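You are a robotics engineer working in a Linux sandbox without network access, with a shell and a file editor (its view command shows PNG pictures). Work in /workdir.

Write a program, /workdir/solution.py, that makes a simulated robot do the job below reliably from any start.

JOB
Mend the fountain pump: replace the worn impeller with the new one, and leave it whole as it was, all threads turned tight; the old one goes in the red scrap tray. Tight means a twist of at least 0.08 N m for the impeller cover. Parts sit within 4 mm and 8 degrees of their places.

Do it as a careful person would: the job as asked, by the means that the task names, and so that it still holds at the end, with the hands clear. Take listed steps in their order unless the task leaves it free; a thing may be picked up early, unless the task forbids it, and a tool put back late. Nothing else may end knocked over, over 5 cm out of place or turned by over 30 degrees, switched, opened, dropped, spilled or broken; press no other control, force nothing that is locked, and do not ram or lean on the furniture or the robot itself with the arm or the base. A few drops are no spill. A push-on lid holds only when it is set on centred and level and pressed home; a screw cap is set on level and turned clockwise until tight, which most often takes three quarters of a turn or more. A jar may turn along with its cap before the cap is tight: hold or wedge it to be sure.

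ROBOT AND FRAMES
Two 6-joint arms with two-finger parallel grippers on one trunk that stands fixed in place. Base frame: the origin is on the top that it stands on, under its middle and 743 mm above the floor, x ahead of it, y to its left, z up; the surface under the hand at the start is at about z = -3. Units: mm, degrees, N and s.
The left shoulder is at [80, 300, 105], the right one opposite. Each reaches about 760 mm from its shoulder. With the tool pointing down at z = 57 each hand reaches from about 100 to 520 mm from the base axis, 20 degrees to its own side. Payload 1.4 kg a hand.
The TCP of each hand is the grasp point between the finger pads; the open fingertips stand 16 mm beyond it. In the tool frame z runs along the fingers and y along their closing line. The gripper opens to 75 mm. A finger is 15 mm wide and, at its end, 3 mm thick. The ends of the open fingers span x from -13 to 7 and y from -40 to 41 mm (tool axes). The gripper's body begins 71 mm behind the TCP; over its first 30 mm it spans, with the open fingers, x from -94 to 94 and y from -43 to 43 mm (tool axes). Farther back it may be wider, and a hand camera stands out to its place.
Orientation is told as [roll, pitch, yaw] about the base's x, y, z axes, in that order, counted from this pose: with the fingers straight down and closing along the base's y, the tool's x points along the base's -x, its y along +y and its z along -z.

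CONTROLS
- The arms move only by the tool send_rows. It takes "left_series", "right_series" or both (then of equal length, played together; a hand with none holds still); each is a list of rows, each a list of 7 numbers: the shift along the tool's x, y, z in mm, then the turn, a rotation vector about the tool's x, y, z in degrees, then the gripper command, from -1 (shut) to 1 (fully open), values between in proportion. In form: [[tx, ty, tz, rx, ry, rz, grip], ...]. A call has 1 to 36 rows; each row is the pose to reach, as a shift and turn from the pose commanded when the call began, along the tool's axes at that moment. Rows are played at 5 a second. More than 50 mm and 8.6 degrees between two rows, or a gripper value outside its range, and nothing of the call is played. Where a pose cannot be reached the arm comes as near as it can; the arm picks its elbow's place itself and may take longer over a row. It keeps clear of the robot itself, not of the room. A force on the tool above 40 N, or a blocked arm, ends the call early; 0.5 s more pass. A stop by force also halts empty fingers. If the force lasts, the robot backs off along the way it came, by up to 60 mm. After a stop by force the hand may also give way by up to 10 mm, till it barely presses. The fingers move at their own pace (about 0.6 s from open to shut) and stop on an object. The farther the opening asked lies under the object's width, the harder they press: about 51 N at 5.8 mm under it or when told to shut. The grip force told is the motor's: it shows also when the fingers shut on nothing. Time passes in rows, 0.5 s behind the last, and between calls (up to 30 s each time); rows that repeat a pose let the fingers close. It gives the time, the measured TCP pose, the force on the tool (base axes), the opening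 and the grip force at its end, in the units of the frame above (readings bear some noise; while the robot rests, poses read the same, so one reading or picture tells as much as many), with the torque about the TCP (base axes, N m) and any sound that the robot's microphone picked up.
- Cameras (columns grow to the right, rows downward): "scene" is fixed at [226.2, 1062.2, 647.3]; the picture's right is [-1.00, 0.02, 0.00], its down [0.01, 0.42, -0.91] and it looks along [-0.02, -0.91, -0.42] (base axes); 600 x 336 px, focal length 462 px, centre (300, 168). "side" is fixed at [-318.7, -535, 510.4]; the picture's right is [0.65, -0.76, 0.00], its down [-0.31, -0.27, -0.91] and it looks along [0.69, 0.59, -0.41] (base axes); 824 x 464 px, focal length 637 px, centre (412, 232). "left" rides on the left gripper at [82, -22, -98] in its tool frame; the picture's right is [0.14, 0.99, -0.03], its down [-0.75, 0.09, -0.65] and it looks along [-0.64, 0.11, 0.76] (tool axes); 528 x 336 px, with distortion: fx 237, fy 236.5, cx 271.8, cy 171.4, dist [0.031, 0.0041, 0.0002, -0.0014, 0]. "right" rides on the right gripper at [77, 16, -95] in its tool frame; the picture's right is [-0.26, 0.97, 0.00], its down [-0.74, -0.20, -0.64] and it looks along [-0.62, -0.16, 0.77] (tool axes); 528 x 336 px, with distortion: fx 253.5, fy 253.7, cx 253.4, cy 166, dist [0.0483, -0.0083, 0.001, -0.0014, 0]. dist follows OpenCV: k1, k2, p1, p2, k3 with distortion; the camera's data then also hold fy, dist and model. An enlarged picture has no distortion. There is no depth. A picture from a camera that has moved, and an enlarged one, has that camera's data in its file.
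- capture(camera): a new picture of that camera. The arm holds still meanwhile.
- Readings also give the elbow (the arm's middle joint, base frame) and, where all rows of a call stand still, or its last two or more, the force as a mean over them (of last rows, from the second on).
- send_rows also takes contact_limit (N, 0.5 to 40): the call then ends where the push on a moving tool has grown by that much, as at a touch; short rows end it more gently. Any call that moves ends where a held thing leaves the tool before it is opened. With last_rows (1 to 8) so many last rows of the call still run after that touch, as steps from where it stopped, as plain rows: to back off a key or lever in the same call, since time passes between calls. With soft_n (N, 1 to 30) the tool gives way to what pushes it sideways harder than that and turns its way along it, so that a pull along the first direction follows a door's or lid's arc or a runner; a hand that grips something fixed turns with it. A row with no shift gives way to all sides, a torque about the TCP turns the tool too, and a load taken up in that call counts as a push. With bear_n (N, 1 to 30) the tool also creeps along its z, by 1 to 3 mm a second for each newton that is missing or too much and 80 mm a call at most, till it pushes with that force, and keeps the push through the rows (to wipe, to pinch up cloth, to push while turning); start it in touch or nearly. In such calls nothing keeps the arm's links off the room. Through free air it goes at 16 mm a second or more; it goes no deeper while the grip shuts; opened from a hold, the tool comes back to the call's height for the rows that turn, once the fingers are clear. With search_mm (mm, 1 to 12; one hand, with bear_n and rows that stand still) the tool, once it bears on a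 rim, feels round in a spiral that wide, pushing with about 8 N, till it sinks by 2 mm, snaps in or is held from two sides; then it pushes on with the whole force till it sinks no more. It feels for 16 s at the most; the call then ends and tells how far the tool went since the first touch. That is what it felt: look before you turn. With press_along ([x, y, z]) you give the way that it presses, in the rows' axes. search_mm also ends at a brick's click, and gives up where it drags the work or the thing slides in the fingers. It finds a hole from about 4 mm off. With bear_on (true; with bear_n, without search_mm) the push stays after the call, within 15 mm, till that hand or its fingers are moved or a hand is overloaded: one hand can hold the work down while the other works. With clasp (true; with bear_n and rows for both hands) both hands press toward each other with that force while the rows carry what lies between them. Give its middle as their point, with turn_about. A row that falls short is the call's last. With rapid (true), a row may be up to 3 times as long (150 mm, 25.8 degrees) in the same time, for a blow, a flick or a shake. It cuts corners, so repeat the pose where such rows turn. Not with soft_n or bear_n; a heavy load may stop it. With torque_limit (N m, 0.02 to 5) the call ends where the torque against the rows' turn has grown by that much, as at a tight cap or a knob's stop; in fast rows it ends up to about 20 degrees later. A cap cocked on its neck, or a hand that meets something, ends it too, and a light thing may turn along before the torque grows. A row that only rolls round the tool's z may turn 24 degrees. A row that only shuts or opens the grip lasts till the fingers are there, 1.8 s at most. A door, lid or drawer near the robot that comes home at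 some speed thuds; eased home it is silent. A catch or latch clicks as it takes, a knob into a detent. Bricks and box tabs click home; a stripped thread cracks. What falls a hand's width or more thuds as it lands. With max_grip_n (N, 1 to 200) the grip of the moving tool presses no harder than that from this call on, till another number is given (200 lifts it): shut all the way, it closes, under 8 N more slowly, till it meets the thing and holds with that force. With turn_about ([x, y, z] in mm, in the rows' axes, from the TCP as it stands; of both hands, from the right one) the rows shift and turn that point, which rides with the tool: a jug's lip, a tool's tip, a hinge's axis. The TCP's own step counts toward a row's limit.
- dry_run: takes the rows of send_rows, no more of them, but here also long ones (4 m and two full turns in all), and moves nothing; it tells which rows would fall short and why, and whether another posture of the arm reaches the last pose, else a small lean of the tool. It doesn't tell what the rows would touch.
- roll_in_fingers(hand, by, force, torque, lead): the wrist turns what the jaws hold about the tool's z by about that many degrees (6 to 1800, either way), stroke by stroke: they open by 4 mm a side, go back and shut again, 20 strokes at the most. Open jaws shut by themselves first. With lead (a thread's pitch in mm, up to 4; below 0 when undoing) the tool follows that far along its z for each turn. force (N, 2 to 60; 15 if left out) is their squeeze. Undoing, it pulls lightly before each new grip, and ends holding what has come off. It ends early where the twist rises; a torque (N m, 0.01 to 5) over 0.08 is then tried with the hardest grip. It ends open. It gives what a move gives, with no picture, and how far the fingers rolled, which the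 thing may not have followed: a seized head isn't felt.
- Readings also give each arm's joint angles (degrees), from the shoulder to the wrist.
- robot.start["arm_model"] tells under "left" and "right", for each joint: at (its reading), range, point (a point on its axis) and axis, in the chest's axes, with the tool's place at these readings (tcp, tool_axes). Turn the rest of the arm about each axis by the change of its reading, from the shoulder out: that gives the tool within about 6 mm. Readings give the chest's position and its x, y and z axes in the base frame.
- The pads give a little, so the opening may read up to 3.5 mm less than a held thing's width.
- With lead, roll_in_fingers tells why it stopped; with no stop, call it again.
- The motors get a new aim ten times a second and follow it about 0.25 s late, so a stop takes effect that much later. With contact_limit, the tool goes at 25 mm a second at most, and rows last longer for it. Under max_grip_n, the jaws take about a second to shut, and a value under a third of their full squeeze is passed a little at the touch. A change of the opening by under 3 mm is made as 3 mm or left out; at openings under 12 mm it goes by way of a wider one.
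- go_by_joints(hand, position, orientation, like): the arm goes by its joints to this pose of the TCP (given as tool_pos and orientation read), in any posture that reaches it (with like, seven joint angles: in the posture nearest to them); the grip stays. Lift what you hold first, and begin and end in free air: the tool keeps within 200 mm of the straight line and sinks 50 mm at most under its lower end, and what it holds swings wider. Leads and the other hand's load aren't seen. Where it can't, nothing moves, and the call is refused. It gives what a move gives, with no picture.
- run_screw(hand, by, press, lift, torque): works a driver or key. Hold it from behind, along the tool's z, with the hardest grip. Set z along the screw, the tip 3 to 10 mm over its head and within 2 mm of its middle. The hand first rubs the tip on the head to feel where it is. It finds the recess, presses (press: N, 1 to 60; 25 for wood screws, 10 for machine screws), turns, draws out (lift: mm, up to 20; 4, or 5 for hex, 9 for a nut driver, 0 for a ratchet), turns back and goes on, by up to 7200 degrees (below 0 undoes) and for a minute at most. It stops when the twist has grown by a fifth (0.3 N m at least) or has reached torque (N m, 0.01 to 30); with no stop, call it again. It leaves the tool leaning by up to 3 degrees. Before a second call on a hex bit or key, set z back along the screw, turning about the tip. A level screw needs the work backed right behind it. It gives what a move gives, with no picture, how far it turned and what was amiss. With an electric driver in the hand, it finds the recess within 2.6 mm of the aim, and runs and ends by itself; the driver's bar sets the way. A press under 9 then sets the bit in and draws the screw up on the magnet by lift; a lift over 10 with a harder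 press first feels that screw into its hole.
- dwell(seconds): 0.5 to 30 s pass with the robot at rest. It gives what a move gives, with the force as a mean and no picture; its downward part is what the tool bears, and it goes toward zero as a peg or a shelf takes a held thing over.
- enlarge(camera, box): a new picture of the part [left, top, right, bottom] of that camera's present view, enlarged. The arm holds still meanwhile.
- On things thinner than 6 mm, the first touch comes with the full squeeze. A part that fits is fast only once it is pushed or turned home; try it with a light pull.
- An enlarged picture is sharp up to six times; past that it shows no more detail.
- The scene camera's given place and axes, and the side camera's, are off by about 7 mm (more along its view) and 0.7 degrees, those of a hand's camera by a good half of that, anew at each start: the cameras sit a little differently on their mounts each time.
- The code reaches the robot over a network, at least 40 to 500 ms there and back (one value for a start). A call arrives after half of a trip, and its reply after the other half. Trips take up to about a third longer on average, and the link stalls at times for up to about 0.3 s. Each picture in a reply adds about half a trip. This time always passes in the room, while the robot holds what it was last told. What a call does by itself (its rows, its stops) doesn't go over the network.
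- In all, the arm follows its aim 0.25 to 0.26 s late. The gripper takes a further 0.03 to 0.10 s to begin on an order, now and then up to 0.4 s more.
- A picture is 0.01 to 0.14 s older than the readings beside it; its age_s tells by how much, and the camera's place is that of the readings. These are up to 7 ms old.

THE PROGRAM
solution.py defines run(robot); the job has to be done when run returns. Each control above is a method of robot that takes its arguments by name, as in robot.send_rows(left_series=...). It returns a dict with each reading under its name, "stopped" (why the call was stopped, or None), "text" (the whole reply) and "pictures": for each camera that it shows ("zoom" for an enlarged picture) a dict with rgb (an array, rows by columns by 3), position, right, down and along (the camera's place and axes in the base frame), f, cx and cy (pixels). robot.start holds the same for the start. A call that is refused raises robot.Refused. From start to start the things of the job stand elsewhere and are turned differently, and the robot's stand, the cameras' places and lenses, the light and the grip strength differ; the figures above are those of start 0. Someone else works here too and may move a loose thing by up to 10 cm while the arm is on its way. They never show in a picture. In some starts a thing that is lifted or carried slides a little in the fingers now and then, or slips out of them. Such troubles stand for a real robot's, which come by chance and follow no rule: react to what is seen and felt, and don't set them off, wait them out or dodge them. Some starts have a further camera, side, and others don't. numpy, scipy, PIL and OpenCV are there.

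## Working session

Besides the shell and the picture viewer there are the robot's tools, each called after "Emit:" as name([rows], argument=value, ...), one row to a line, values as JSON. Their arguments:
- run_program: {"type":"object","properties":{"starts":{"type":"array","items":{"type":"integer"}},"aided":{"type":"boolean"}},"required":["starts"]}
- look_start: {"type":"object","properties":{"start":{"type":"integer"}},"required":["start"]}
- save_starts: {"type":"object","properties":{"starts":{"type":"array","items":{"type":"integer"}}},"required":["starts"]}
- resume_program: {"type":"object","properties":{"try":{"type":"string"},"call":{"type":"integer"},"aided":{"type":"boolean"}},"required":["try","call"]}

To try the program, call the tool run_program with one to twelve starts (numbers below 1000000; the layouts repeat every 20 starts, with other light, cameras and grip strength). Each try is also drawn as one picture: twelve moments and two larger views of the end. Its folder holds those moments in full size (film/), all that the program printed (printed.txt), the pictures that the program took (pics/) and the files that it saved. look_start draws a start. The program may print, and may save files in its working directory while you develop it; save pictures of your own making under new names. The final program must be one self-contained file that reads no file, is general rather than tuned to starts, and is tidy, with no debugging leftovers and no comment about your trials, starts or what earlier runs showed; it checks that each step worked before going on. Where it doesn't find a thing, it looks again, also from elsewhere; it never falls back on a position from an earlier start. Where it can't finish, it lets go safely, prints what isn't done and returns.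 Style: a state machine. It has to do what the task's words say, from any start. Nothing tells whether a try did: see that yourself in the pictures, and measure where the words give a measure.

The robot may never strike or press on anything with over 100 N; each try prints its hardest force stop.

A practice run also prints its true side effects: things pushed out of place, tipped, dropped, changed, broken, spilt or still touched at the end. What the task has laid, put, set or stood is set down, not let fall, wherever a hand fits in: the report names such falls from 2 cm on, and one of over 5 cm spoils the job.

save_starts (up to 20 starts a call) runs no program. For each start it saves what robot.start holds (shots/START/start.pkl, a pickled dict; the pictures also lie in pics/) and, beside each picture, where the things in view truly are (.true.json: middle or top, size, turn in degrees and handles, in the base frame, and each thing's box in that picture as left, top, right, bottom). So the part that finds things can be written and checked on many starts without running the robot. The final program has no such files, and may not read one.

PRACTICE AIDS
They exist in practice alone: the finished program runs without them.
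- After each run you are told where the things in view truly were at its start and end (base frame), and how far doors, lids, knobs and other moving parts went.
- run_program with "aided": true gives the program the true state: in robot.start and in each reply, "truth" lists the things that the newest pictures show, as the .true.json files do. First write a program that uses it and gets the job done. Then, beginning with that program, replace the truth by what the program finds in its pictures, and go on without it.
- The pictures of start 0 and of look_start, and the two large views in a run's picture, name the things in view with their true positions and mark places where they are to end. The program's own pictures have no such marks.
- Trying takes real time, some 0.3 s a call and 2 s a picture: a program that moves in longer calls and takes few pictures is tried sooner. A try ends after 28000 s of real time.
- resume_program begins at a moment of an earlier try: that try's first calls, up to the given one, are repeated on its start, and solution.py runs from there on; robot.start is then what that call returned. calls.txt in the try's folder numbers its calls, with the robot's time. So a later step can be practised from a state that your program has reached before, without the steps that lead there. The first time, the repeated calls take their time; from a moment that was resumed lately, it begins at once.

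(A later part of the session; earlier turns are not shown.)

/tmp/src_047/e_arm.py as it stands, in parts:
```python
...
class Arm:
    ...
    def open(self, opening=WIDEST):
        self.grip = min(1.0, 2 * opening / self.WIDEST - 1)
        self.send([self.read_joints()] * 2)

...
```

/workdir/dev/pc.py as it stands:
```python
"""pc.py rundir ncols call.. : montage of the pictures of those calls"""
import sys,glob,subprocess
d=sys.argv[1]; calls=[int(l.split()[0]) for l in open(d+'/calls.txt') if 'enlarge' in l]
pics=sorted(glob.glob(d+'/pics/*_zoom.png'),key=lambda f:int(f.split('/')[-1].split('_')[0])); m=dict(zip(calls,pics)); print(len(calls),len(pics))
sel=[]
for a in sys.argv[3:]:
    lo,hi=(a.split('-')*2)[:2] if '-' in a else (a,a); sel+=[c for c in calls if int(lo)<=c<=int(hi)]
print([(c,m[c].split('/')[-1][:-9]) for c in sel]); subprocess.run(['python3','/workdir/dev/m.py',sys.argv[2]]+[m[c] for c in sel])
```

View /workdir/runs/047_start159/film.png

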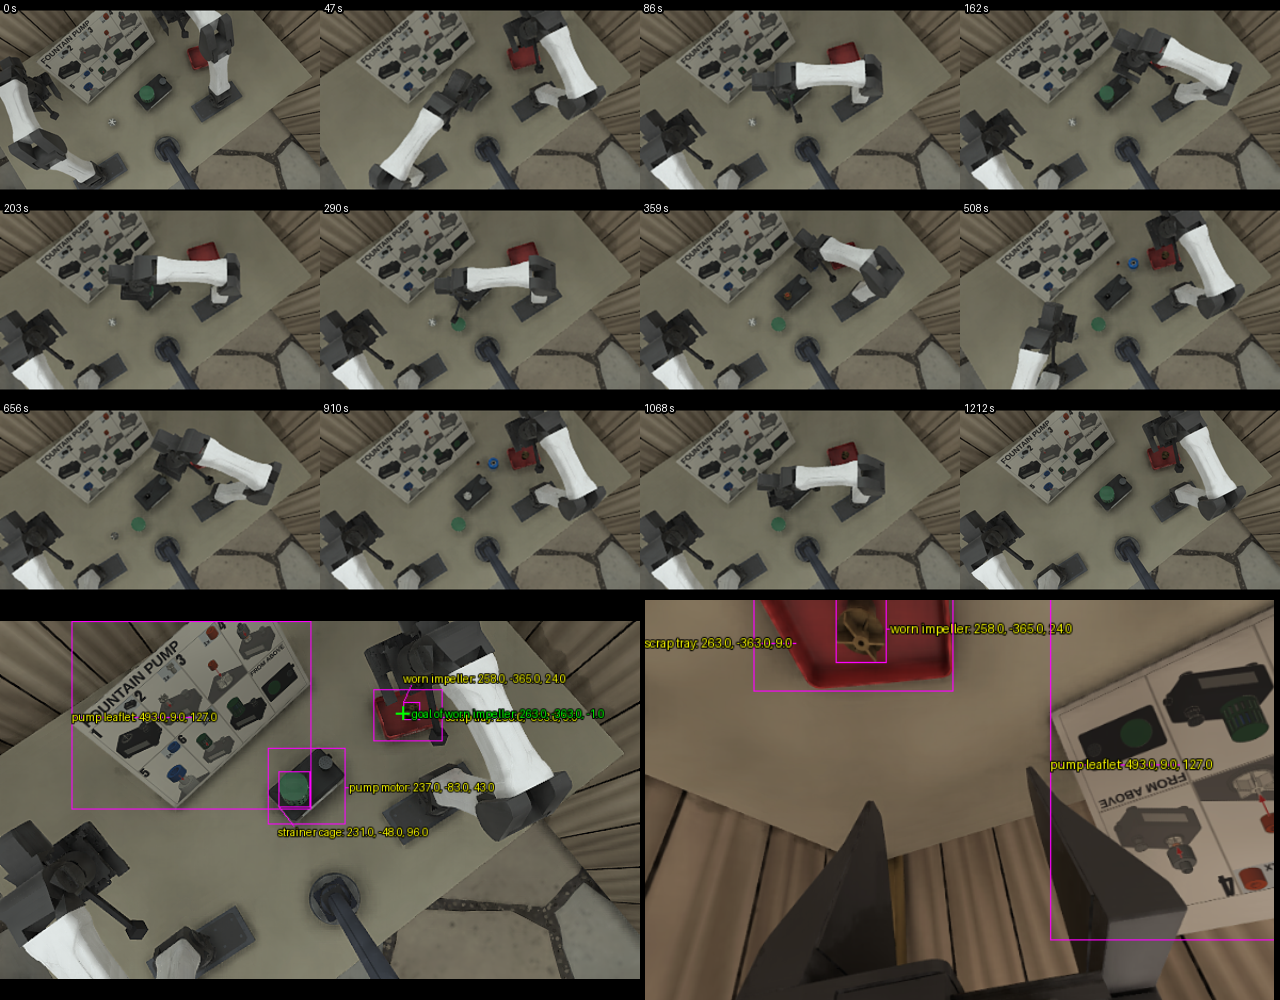

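View /workdir/runs/047_start140/film.png

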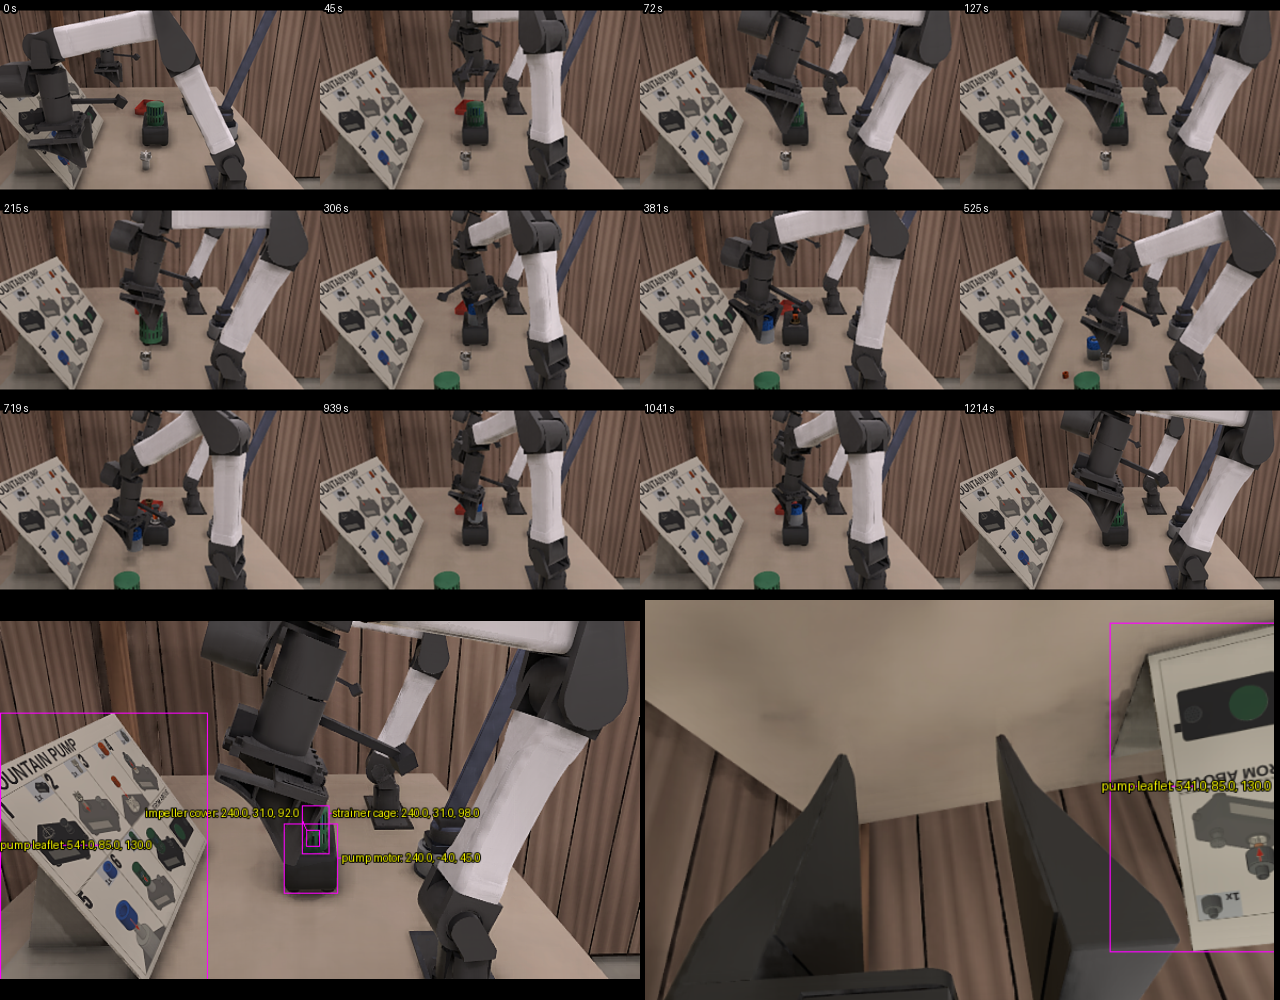

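```bash
cd /workdir && for s in 159 152 140 143; do echo == $s; python3 - <<E
L=[l.split() for l in open('runs/047_start$s/calls.txt')]
print(' '.join(f"{l[0]}@{float(l[1]):.0f}" for l in L if 'enlarge' in l[3]))
E
done; cat dev/m.py
```

```text
== 159
6@12 7@12 8@13 10@16 12@23 14@27 16@31 18@38 20@42 22@47 24@51 26@60 28@64 30@70 32@75 34@79 36@86 38@90 40@95 42@98 44@105 47@113 48@144 49@145 51@148 52@153 54@155 57@162 58@163 61@168 63@173 64@175 67@187 70@190 73@194 79@204 81@212 83@217 92@230 94@234 97@237 101@243 110@258 130@290 147@318 164@343 166@350 168@352 177@366 179@370 182@373 184@375 190@384 192@390 194@397 203@409 205@413 208@419 210@422 215@431 217@439 219@443 229@458 230@458 233@465 236@470 237@470 241@484 242@485 244@508 245@509 248@538 249@539 250@540 251@542 252@543 253@544 254@545 255@546 256@547 257@548 258@550 261@558 262@562 263@562 264@563 265@564 266@564 267@565 268@592 269@599 270@602 271@610 272@613 273@623 274@633 277@649 278@654 279@655 280@655 281@656 282@657 283@658 284@686 285@692 286@701 287@709 288@713 289@722 290@732 293@753 294@755 295@771 296@777 297@782 298@788 299@796 301@817 302@821 304@825 307@832 309@835 314@842 316@850 318@854 320@856 321@857 325@862 326@862 336@875 354@900 358@905 361@914 364@917 369@923 374@930 376@934 378@938 380@940 381@940 383@942 384@943 388@948 393@953 397@957 399@962 402@965 405@970 410@977 412@982 414@984 416@987 417@987 418@988 422@992 423@993 424@993 428@998 435@1007 458@1040 503@1102 532@1140 534@1145 537@1148 540@1152 546@1160 548@1167 550@1169 552@1172 553@1172 556@1176 557@1176 560@1179 575@1200 579@1205
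== 152
6@13 7@14 8@15 10@18 12@25 14@30 16@33 18@42 20@45 22@50 24@54 26@62 28@67 30@73 32@79 34@88 36@96 38@100 41@112 43@115 44@142 45@143 46@144 48@148 49@152 50@154 51@154 52@154 55@162 56@167 57@168 58@169 59@169 62@175 63@179 64@180 65@181 66@181 68@186 69@192 70@194 71@195 72@197 75@204 76@208 77@208 79@214 80@220 81@220 82@221 83@222 86@230 87@232 89@236 90@238 92@243 95@246 97@249 103@260 105@266 107@270 116@284 118@290 121@293 124@298 132@313 149@344 168@376 184@403 186@410 188@414 196@427 198@431 201@435 203@438 208@445 210@452 212@454 220@466 222@473 225@477 228@482 233@492 235@497 237@502 245@519 246@520 247@522 249@548 250@550 252@576 253@578 255@605 256@606 257@608 258@609 259@610 260@612 261@613 262@615 263@616 264@617 265@618 268@626 269@630 270@630 271@631 272@632 273@633 274@634 275@636 276@637 277@661 278@662 279@666 280@674 281@684 284@702 285@705 287@710 290@715 294@721 301@732 303@739 305@742 307@745 308@746 314@755 315@756 322@766 339@791 343@796 345@804 348@807 351@812 357@821 359@829 361@833 363@835 364@836 366@838 367@839 371@844 376@850 380@856 382@861 385@865 387@868 393@878 395@882 397@885 399@888 400@889 401@889 402@890 403@891 404@892 408@897 416@908 439@945 494@1027 522@1067 524@1072 527@1076 529@1080 535@1088 537@1095 539@1098 541@1101 542@1102 543@1102 546@1106 547@1106 548@1107 552@1112 567@1134 571@1140
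== 140
6@14 7@15 8@17 10@20 12@28 14@33 16@37 18@46 20@51 22@59 24@64 26@73 28@78 30@86 32@91 34@95 36@103 38@107 40@113 42@118 45@132 47@136 48@166 50@171 51@176 53@180 54@182 56@187 59@192 61@195 66@206 68@215 70@220 79@236 81@242 84@247 89@256 97@272 114@307 132@343 149@375 151@382 153@385 162@402 164@406 167@411 169@414 174@422 176@428 178@431 187@447 190@456 193@463 195@467 200@478 202@484 204@488 214@508 215@510 218@519 221@525 230@541 237@554 239@560 241@565 243@568 244@570 247@575 248@577 254@586 272@618 276@625 278@631 281@636 284@641 290@651 292@658 294@661 296@664 297@665 303@676 304@676 309@685 314@692 318@698 320@704 323@708 325@712 330@721 336@733 337@734 338@736 339@737 340@738 341@740 343@744 344@747 345@750 346@754 347@756 349@762 350@764 353@771 355@775 360@784 362@793 370@808 371@812 372@813 373@814 374@817 376@828 377@829 379@835 380@836 382@843 383@844 384@846 385@847 386@848 387@849 389@853 390@854 391@857 392@860 393@864 394@864 395@868 398@876 399@877 402@885 405@890 407@894 414@907 416@913 418@917 420@920 421@921 422@922 426@928 427@929 428@930 432@936 440@950 470@1003 516@1083 531@1110 533@1118 536@1123 538@1126 544@1137 546@1145 548@1149 550@1152 551@1153 553@1156 554@1157 564@1174 578@1199 582@1206
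== 143
6@13 7@14 8@15 10@17 12@24 14@29 16@33 19@44 21@47 23@53 25@58 27@66 29@71 31@78 33@83 35@86 37@93 39@96 41@102 43@106 46@119 48@122 49@152 51@157 52@162 54@165 55@167 57@173 60@177 62@180 68@191 70@197 72@200 73@202 81@218 83@224 86@228 89@233 97@248 115@279 133@311 153@344 155@351 158@361 166@373 168@378 171@381 174@385 181@396 183@401 185@404 193@415 196@426 199@432 202@436 213@455 215@461 217@466 227@482 228@484 231@490 234@496 239@503 244@511 250@522 251@523 252@525 253@526 254@528 255@529 256@530 257@532 258@533 259@534 260@536 262@540 263@545 264@546 265@546 266@546 267@547 268@549 269@578 271@592 272@594 275@605 277@609 289@628 292@640 301@654 302@656 304@665 307@669 311@675 316@683 318@689 320@693 322@696 323@696 325@699 326@700 331@706 349@733 353@739 355@744 358@748 360@750 366@760 368@764 370@768 372@770 373@771 374@772 375@772 379@778 384@784 388@789 390@794 393@797 396@802 402@811 404@815 406@818 408@821 409@822 410@822 413@826 414@827 415@827 419@833 426@842 447@876 493@946 522@987 524@994 527@997 529@1000 536@1011 538@1019 540@1022 542@1024 543@1025 548@1032 549@1033 550@1034 554@1039 567@1058 571@1064
import sys; sys.path.insert(0,'/workdir/dev')
from plot import *
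n=int(sys.argv[1]); w=min(528,1600//n); ims=[]
for f in sys.argv[2:]:
    i=cv2.imread(f); i=cv2.resize(i,(w,int(w*i.shape[0]/i.shape[1])),interpolation=cv2.INTER_AREA)
    cv2.putText(i,'/'.join(f.split('/')[-2:])[4:-4],(4,i.shape[0]-5),0,.4,(255,255,0),1,cv2.LINE_AA); ims.append(i)
grid(ims,n)
```

View /workdir/runs/047_start152/film.png

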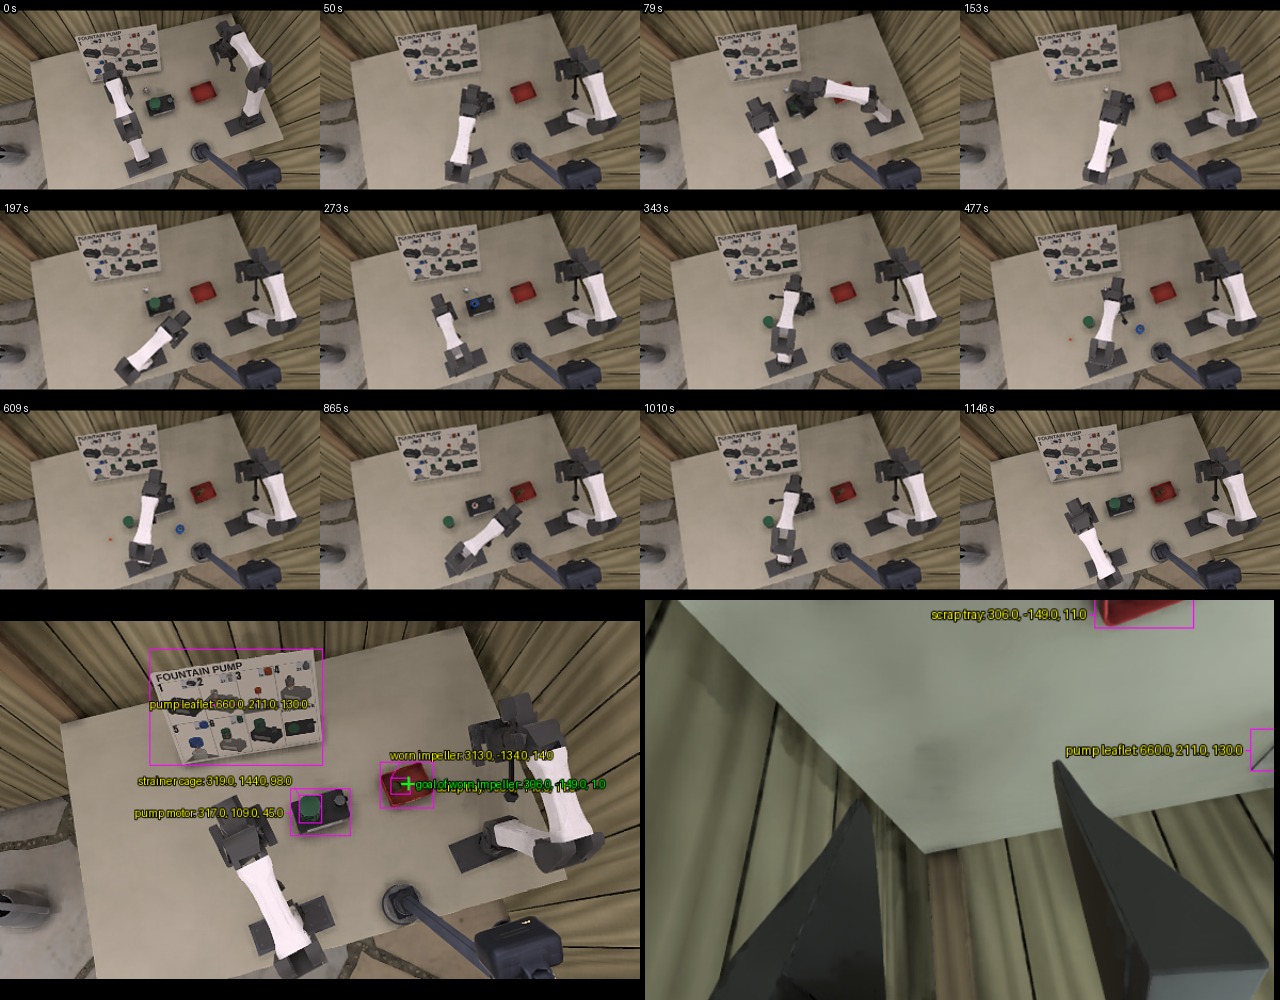

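```bash
cd /workdir && python3 dev/pc.py runs/047_start140 8 318-432 && cp pics/m.png pics/v140.png; python3 dev/pc.py runs/047_start143 8 227-331 && cp pics/m.png pics/v143.png;  python3 dev/pc.py runs/047_start152 8 222-250 268-281 && cp pics/m.png pics/v152.png; python3 dev/pc.py runs/047_start159 8 233-251 283-325 && cp pics/m.png pics/v159.png
```

```text
160 160
[(318, '361'), (320, '363'), (323, '366'), (325, '368'), (330, '374'), (336, '380'), (337, '381'), (338, '382'), (339, '383'), (340, '384'), (341, '385'), (343, '387'), (344, '388'), (345, '389'), (346, '390'), (347, '391'), (349, '394'), (350, '395'), (353, '398'), (355, '400'), (360, '405'), (362, '407'), (370, '416'), (371, '417'), (372, '418'), (373, '419'), (374, '420'), (376, '422'), (377, '423'), (379, '425'), (380, '426'), (382, '428'), (383, '429'), (384, '430'), (385, '432'), (386, '433'), (387, '434'), (389, '436'), (390, '437'), (391, '438'), (392, '439'), (393, '440'), (394, '441'), (395, '442'), (398, '445'), (399, '446'), (402, '449'), (405, '452'), (407, '455'), (414, '462'), (416, '464'), (418, '466'), (420, '468'), (421, '469'), (422, '470'), (426, '474'), (427, '475'), (428, '476'), (432, '480')]
148 148
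[(227, '261'), (228, '262'), (231, '266'), (234, '269'), (239, '274'), (244, '279'), (250, '286'), (251, '287'), (252, '288'), (253, '289'), (254, '290'), (255, '291'), (256, '292'), (257, '293'), (258, '294'), (259, '295'), (260, '296'), (262, '298'), (263, '299'), (264, '301'), (265, '302'), (266, '303'), (267, '304'), (268, '305'), (269, '306'), (271, '309'), (272, '310'), (275, '313'), (277, '315'), (289, '328'), (292, '331'), (301, '341'), (302, '342'), (304, '344'), (307, '347'), (311, '351'), (316, '357'), (318, '359'), (320, '361'), (322, '363'), (323, '364'), (325, '366'), (326, '367'), (331, '372')]
177 177
[(222, '257'), (225, '261'), (228, '264'), (233, '269'), (235, '271'), (237, '273'), (245, '282'), (246, '283'), (247, '284'), (249, '287'), (250, '288'), (268, '308'), (269, '309'), (270, '310'), (271, '311'), (272, '312'), (273, '313'), (274, '314'), (275, '315'), (276, '316'), (277, '317'), (278, '319'), (279, '320'), (280, '321'), (281, '322')]
175 175
[(233, '267'), (236, '271'), (237, '272'), (241, '276'), (242, '277'), (244, '280'), (245, '281'), (248, '285'), (249, '286'), (250, '287'), (251, '288'), (283, '323'), (284, '324'), (285, '325'), (286, '327'), (287, '328'), (288, '329'), (289, '330'), (290, '331'), (293, '335'), (294, '336'), (295, '337'), (296, '339'), (297, '340'), (298, '341'), (299, '342'), (301, '345'), (302, '346'), (304, '348'), (307, '351'), (309, '353'), (314, '358'), (316, '360'), (318, '362'), (320, '364'), (321, '365'), (325, '370')]
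```

View /workdir/pics/v140.png

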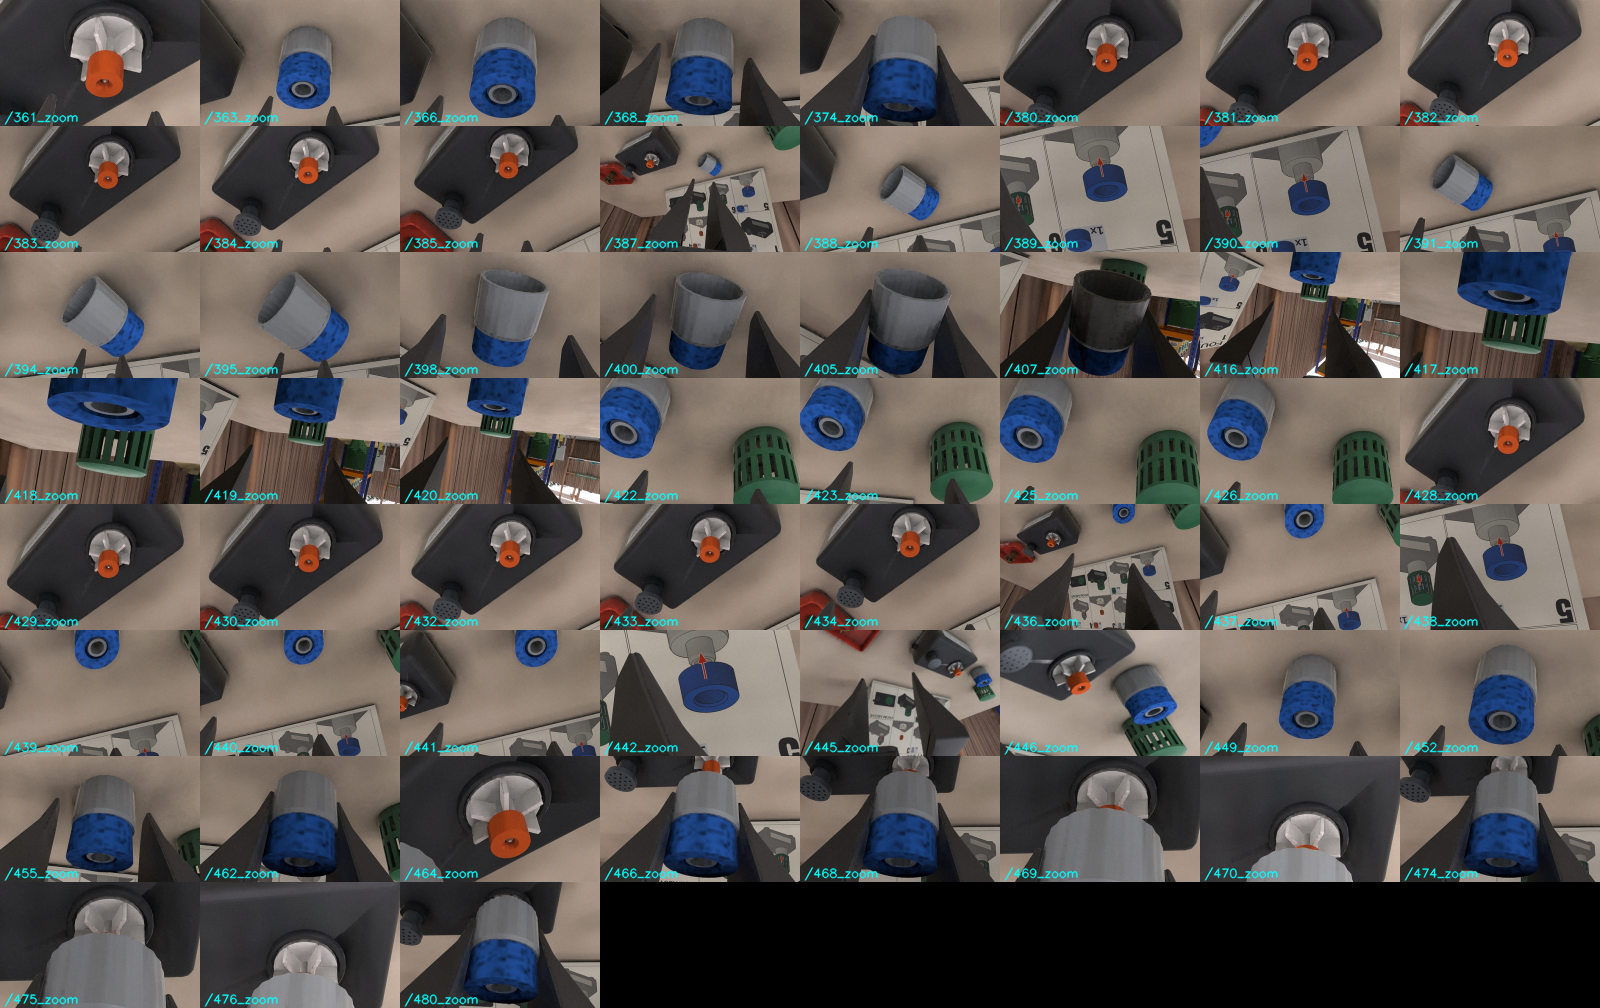

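View /workdir/pics/v143.png

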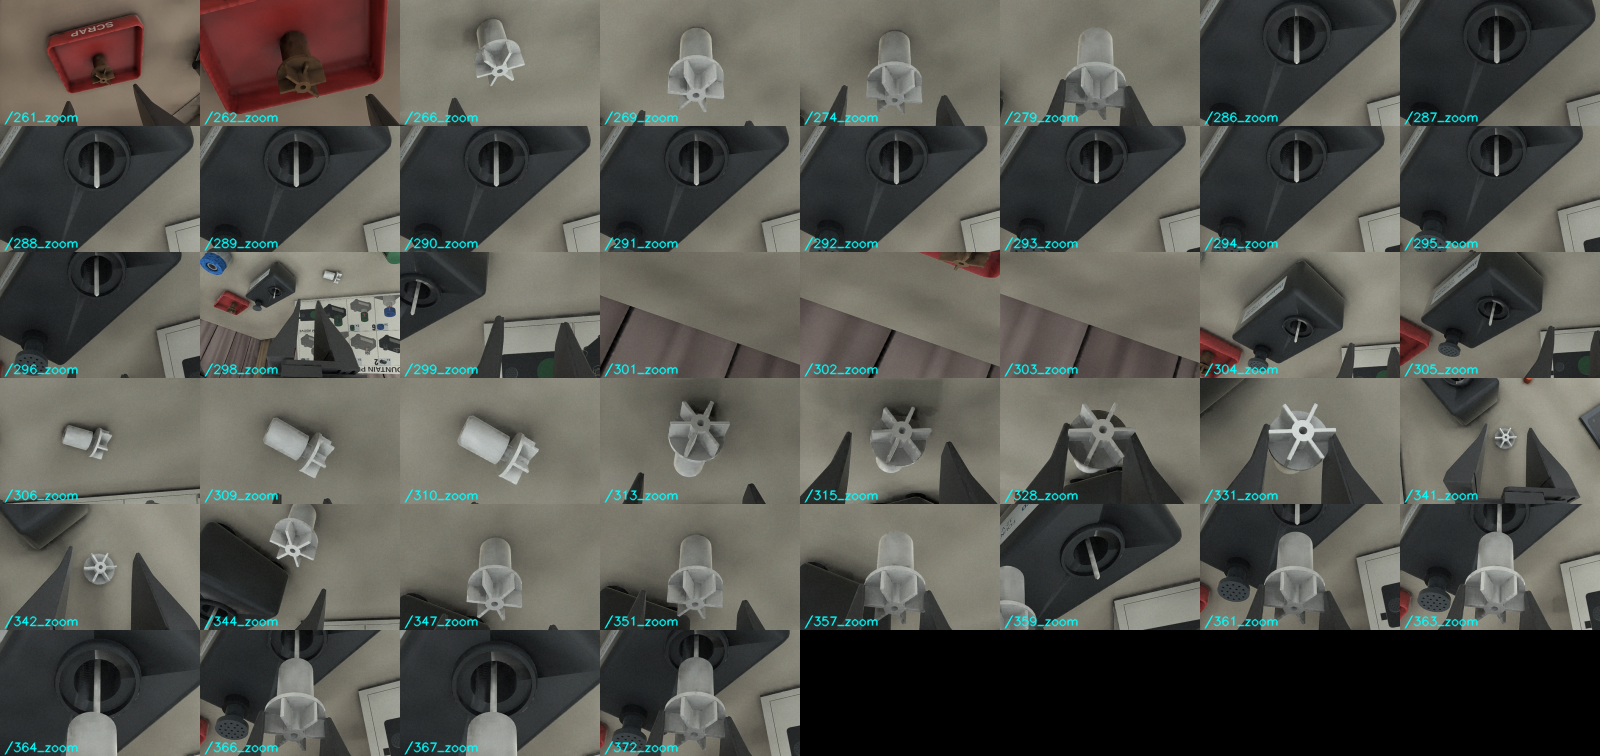

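View /workdir/pics/v152.png

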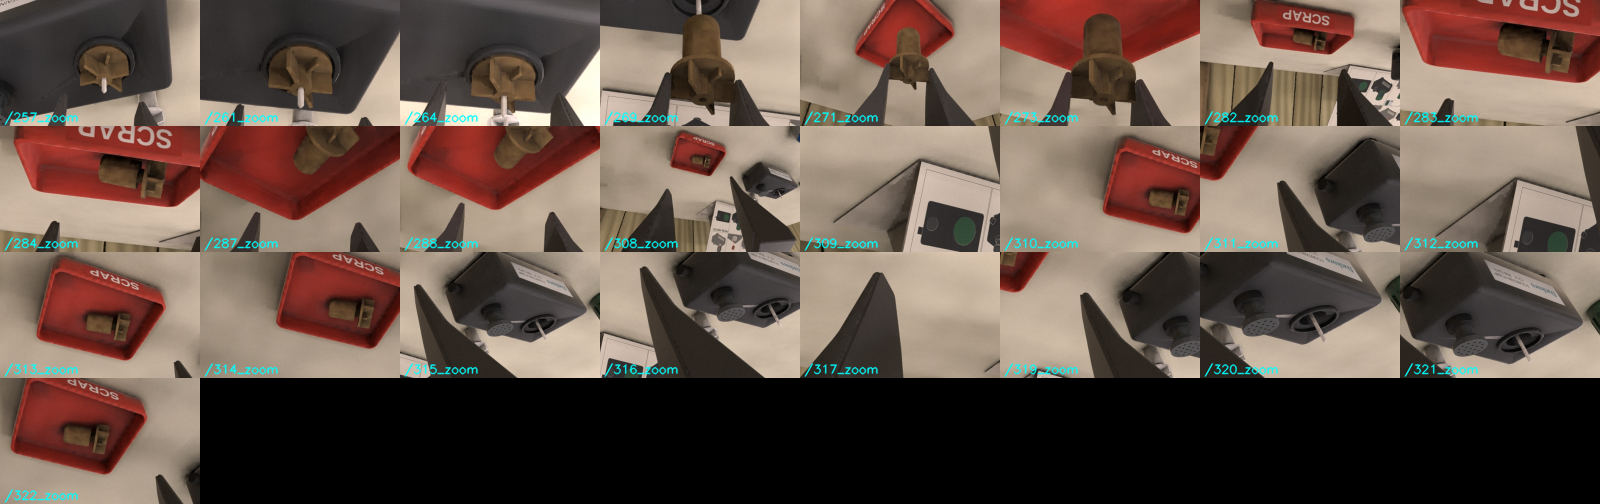

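View /workdir/pics/v159.png

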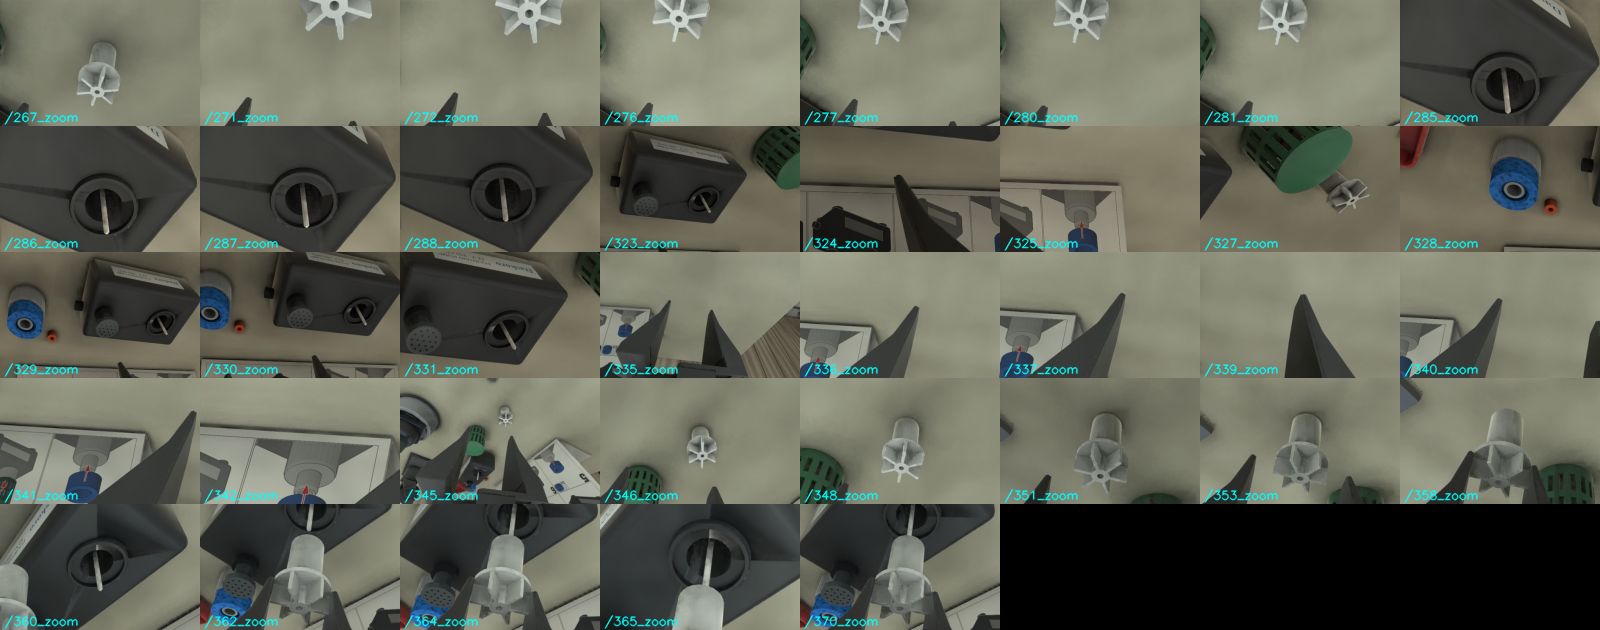

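```bash
cd /workdir; grep -n '#\|"""' solution.py | sed -n 1,135p | cut -c1-150
```

```text
1:"""Replace the worn impeller of the fountain pump.
7:"""
19:# ---------------------------------------------------------------- geometry
34:    """The rotation matrix of a rotation vector."""
47:    """The shortest rotation that takes direction a to direction b."""
61:    """The first few points that keep a gap from one another."""
118:# ------------------------------------------------------------- edge models
121:    """The edges of a thing, in its own frame with z along its axis.
126:    """
134:        """Which of the points lie behind a solid, seen from the eye."""
151:        """Points on the edges that the eye sees, their tangents and edge numbers."""
182:# ------------------------------------------------------------------- parts
184:DECK = 66           # height of the pump's top over the table
185:SHAFT_TOP = 27      # height of the shaft's point over the deck
186:LEAD = 3            # pitch of the cover's thread
187:TRAY_FLOOR = 4      # height of the tray's floor over the table
188:NOZZLE = np.array([87, 0, 29.7])    # top of the outlet, in the pump's frame
189:TIP = np.array([1.0, 0.0, 16.0])    # between the fingertips, in the tool's frame
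210:    """Its last 24 edges are those of the six vanes, four to a vane."""
222:    """The straight parts of a level rectangle with round corners."""
228:    """Its origin is where the shaft leaves the deck; x points to the nozzle."""
244:    """The sheet's border and its printed frames. Its origin is the middle of its lower edge; it leans back along x."""
257:    spins: range = range(1)     # turns about its axis in which it is looked for
258:    hold: float = 0     # height of the fingertips over its foot
259:    waist: float = 0    # where along its axis it is gripped when it has fallen over
260:    lying: float = 0    # its tilt when it lies on its side
261:    squeeze: float = 0  # grip force, N
262:    squash: float = 0   # how far it may give in that grip
263:    seat: float = 0     # height of its foot over the deck when it is fitted
264:    mouth: float = 0    # height over the deck at which its foot first meets the pump
265:    push: float = 0     # force that takes it home, N
274:        """Whether it is a plain ring, which is the same from both ends."""
278:        """The heights of its lowest and highest points."""
284:        """The point under its waist on the level surface that it would rest on."""
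288:        """Its pose with its footing at the origin and its top tipped toward a bearing."""
293:        """The ways in which it may stand and, if it may have fallen, those in which it may lie."""
329:# ------------------------------------------------------------------ vision
331:# Ranges of log(green / red) and log(green / blue) for each colour.
337:FAINT = 0.25    # least quality of a fit that is worth improving
338:FOUND = 0.33    # the same that counts as a sighting where a thing is expected
339:SURE = 0.45     # the same where it is not
340:PLAIN = 0.6     # the same to look no further
347:    """The share of the change in colour that goes along a direction."""
355:    quality: float      # the share of the model's edges that the picture shows
356:    shown: np.ndarray   # that share, edge by edge
364:    """A picture without distortion, with its camera."""
387:        """Which of the points lie behind one of the screens, each a shape with its pose."""
398:        """Pixels per millimetre."""
418:        """The products xx, xy and yy of the relative change in colour at each pixel."""
425:        """For each direction, how clearly an edge runs across it at each pixel, less the clutter around."""
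434:        """The model's visible edge points, their pixels, normals there and edge numbers."""
447:        """How well the picture's colour suits the shape at each of the places (0 to 1)."""
454:        """How well the shape, turned by R, suits the picture at each of some close places."""
465:        """The way along each normal to the likeliest edge, and that edge's weight."""
482:        """Draw the model onto the picture's edges; spread says how far to trust the prior."""
513:        """Fit the shape within reach of a guess whose axis is good to tilt and its height to rise."""
547:        """Where the picture shows plain table (0 or 1)."""
558:        """How much the shape would stand out from bare table at each of the places (0 to 1)."""
568:        """Likely poses, the best first, of a shape in one of its attitudes on one of the tiles."""
585:# -------------------------------------------------------------------- arms
588:    """A step did not work."""
592:    """The robot's controls and its newest readings."""
607:    """The kinematics of an arm's six moving joints."""
610:    # Balls (x, y, z, radius) round the camera and the gripper, grown by the upper arm's half thickness.
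612:    # The corners of the motor that stands out ahead of the wrist, from that joint's pivot.
637:        """The gap between the hand and its own upper arm and shoulder."""
648:        """The tool's pose, and the shift and turn of a point on it for a degree of each joint."""
656:        """Joint angles for a pose, or None if it is out of reach."""
674:    """Moves one arm in the work frame, which is upright and has z = 0 on the table."""
676:    FRICTION = np.array([0.3, 0.9, 0.75, 0.68, 0.65, 0.52])     # lag of each moving joint
677:    STIFFNESS = np.array([1.4, 1.4, 1.4, 0.175, 0.175, 0.175])  # N m for a degree of lag
683:        self.offsets = np.zeros(6)  # true joint angles less their readings
684:        self.shift = np.zeros(3)    # from the base frame to the work frame
720:        """The least gap between the things and the wrist, or some points in the tool's frame."""
724:        """Joint angles for a pose, with a margin from their limits, the arm itself and the things, or None."""
732:        """The hand with its fingertips at a point, pointing outward by lean, then turned by yaw."""
737:        """Play motor aims as rows. Returns the text of the replies."""
756:        """Go along a path of joint angles, leading each joint by its friction, and ease off there.
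760:        """
779:        """Stop pushing: aim where the arm is."""
799:        """Bring a point of the hand onto a close target, by the shoulder and the smooth wrist."""
820:    """The camera on a hand."""
826:        self.mount = Pose(np.zeros(3))  # from the camera's given place on the hand to its true one
829:        """A picture around a point of the tool's frame, or the whole view, in that frame as given."""
841:        """That picture in the work frame. The fingers and the screens (shape, pose) block the view."""
851:        """Where the camera sees the point that the readings call the TCP."""
857:        """Set joint offsets, mount and shift so that all sightings agree on one upright thing.
860:        """
882:# ------------------------------------------------------------------- bench
885:    """What is known of the things on the table."""
887:    # The robot's mast and the feet of its arms, as drums (centre, radius, top).
893:        self.stack = [MOTOR, WELL, WORN, BUSH, COVER, CAGE]     # what shares the shaft's axis
894:        self.spins = {}     # how each part was turned on its seat
895:        self.failures = []  # where the part in question was thought to be when a step failed
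913:        """Take a sighting of a part. One part of the pump tells where the others are."""
927:        """Upright drums (centre, radius, top) that cover the things."""
947:        """The least gap between the points and the table or a thing on it."""
953:        """The things that may hide a part."""
958:        """The tiles that a missing part may be on, surface by surface."""
972:        """Whether a sighting of a loose part lies where another thing is, or where it has been missed too often."""
984:        """Count a failure against the place where a part is thought to be."""
991:        """Places to set a part down that the arms which stand at the feet all reach; the best first."""
1002:# ------------------------------------------------------------------- hands
1009:    """An arm with its camera, and what it can do with one part."""
1016:        self.part = None    # what the fingers hold
1017:        self.grasp = None   # its pose in the tool's frame
1018:        self.fumbles = 0    # grips in a row that have failed
1027:    # -- moving
1030:        """Points, in the tool's frame, all over the fingers, gripper, camera and held part."""
1040:        """Whether the arm reaches a pose, and the hand could open there without touching a thing."""
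1045:        """Joint angles that raise a pose by a height, leaning the hand outward if it has to."""
1054:        """Go to a pose by the lowest way that stays well clear of the things."""
1078:        """A pose some degrees round toward the other arm, or None."""
1088:    # -- looking
1095:        """How much of a part the camera has in view from a pose of the hand."""
1101:        """A pose from which the camera sees a part well, or None."""
1115:        """Go to where the camera sees a part, from the first of the distances that has such a place."""
1130:        """Look for a part close to where it was, tipped a little if need be; returns the fit if it is there."""
1144:        """The better of a lying part's fit and its fit end for end."""
1151:        """Fits of a part at the likeliest places in all that the camera sees now."""
1165:        """Look for a part in all that the camera sees now; returns the best fit if it is there."""
1176:        """See how the part lies in the fingers, where it may have slid down. Returns whether it was made out."""
1181:            return True     # out of round, it cannot be measured
1202:        """Learn how the arm and camera lie off their readings, from views of the fitted cage."""
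1230:    # -- gripping
1236:        """The hand's pose for a grip on an upright part, from which it can rise by lift and reach other places.
1239:        """
1257:        """A grip on a fallen part, a spot for it, and the hand's turn that leaves it there at one of the tilts.
1260:        """
1296:        """The ends of a push with the shut fingers that takes a hemmed-in part out into the open, or None."""
1328:        """How far the hand has to rise from a pose for its fingers to be clear of a part."""
1332:        """Bring the open fingers round a part, at the pose planned for it, and shut them.
1335:        """
1360:        """Whether the held part follows a light pull."""
1368:        """Take the held part straight up, pulling harder if it sits tight."""
```

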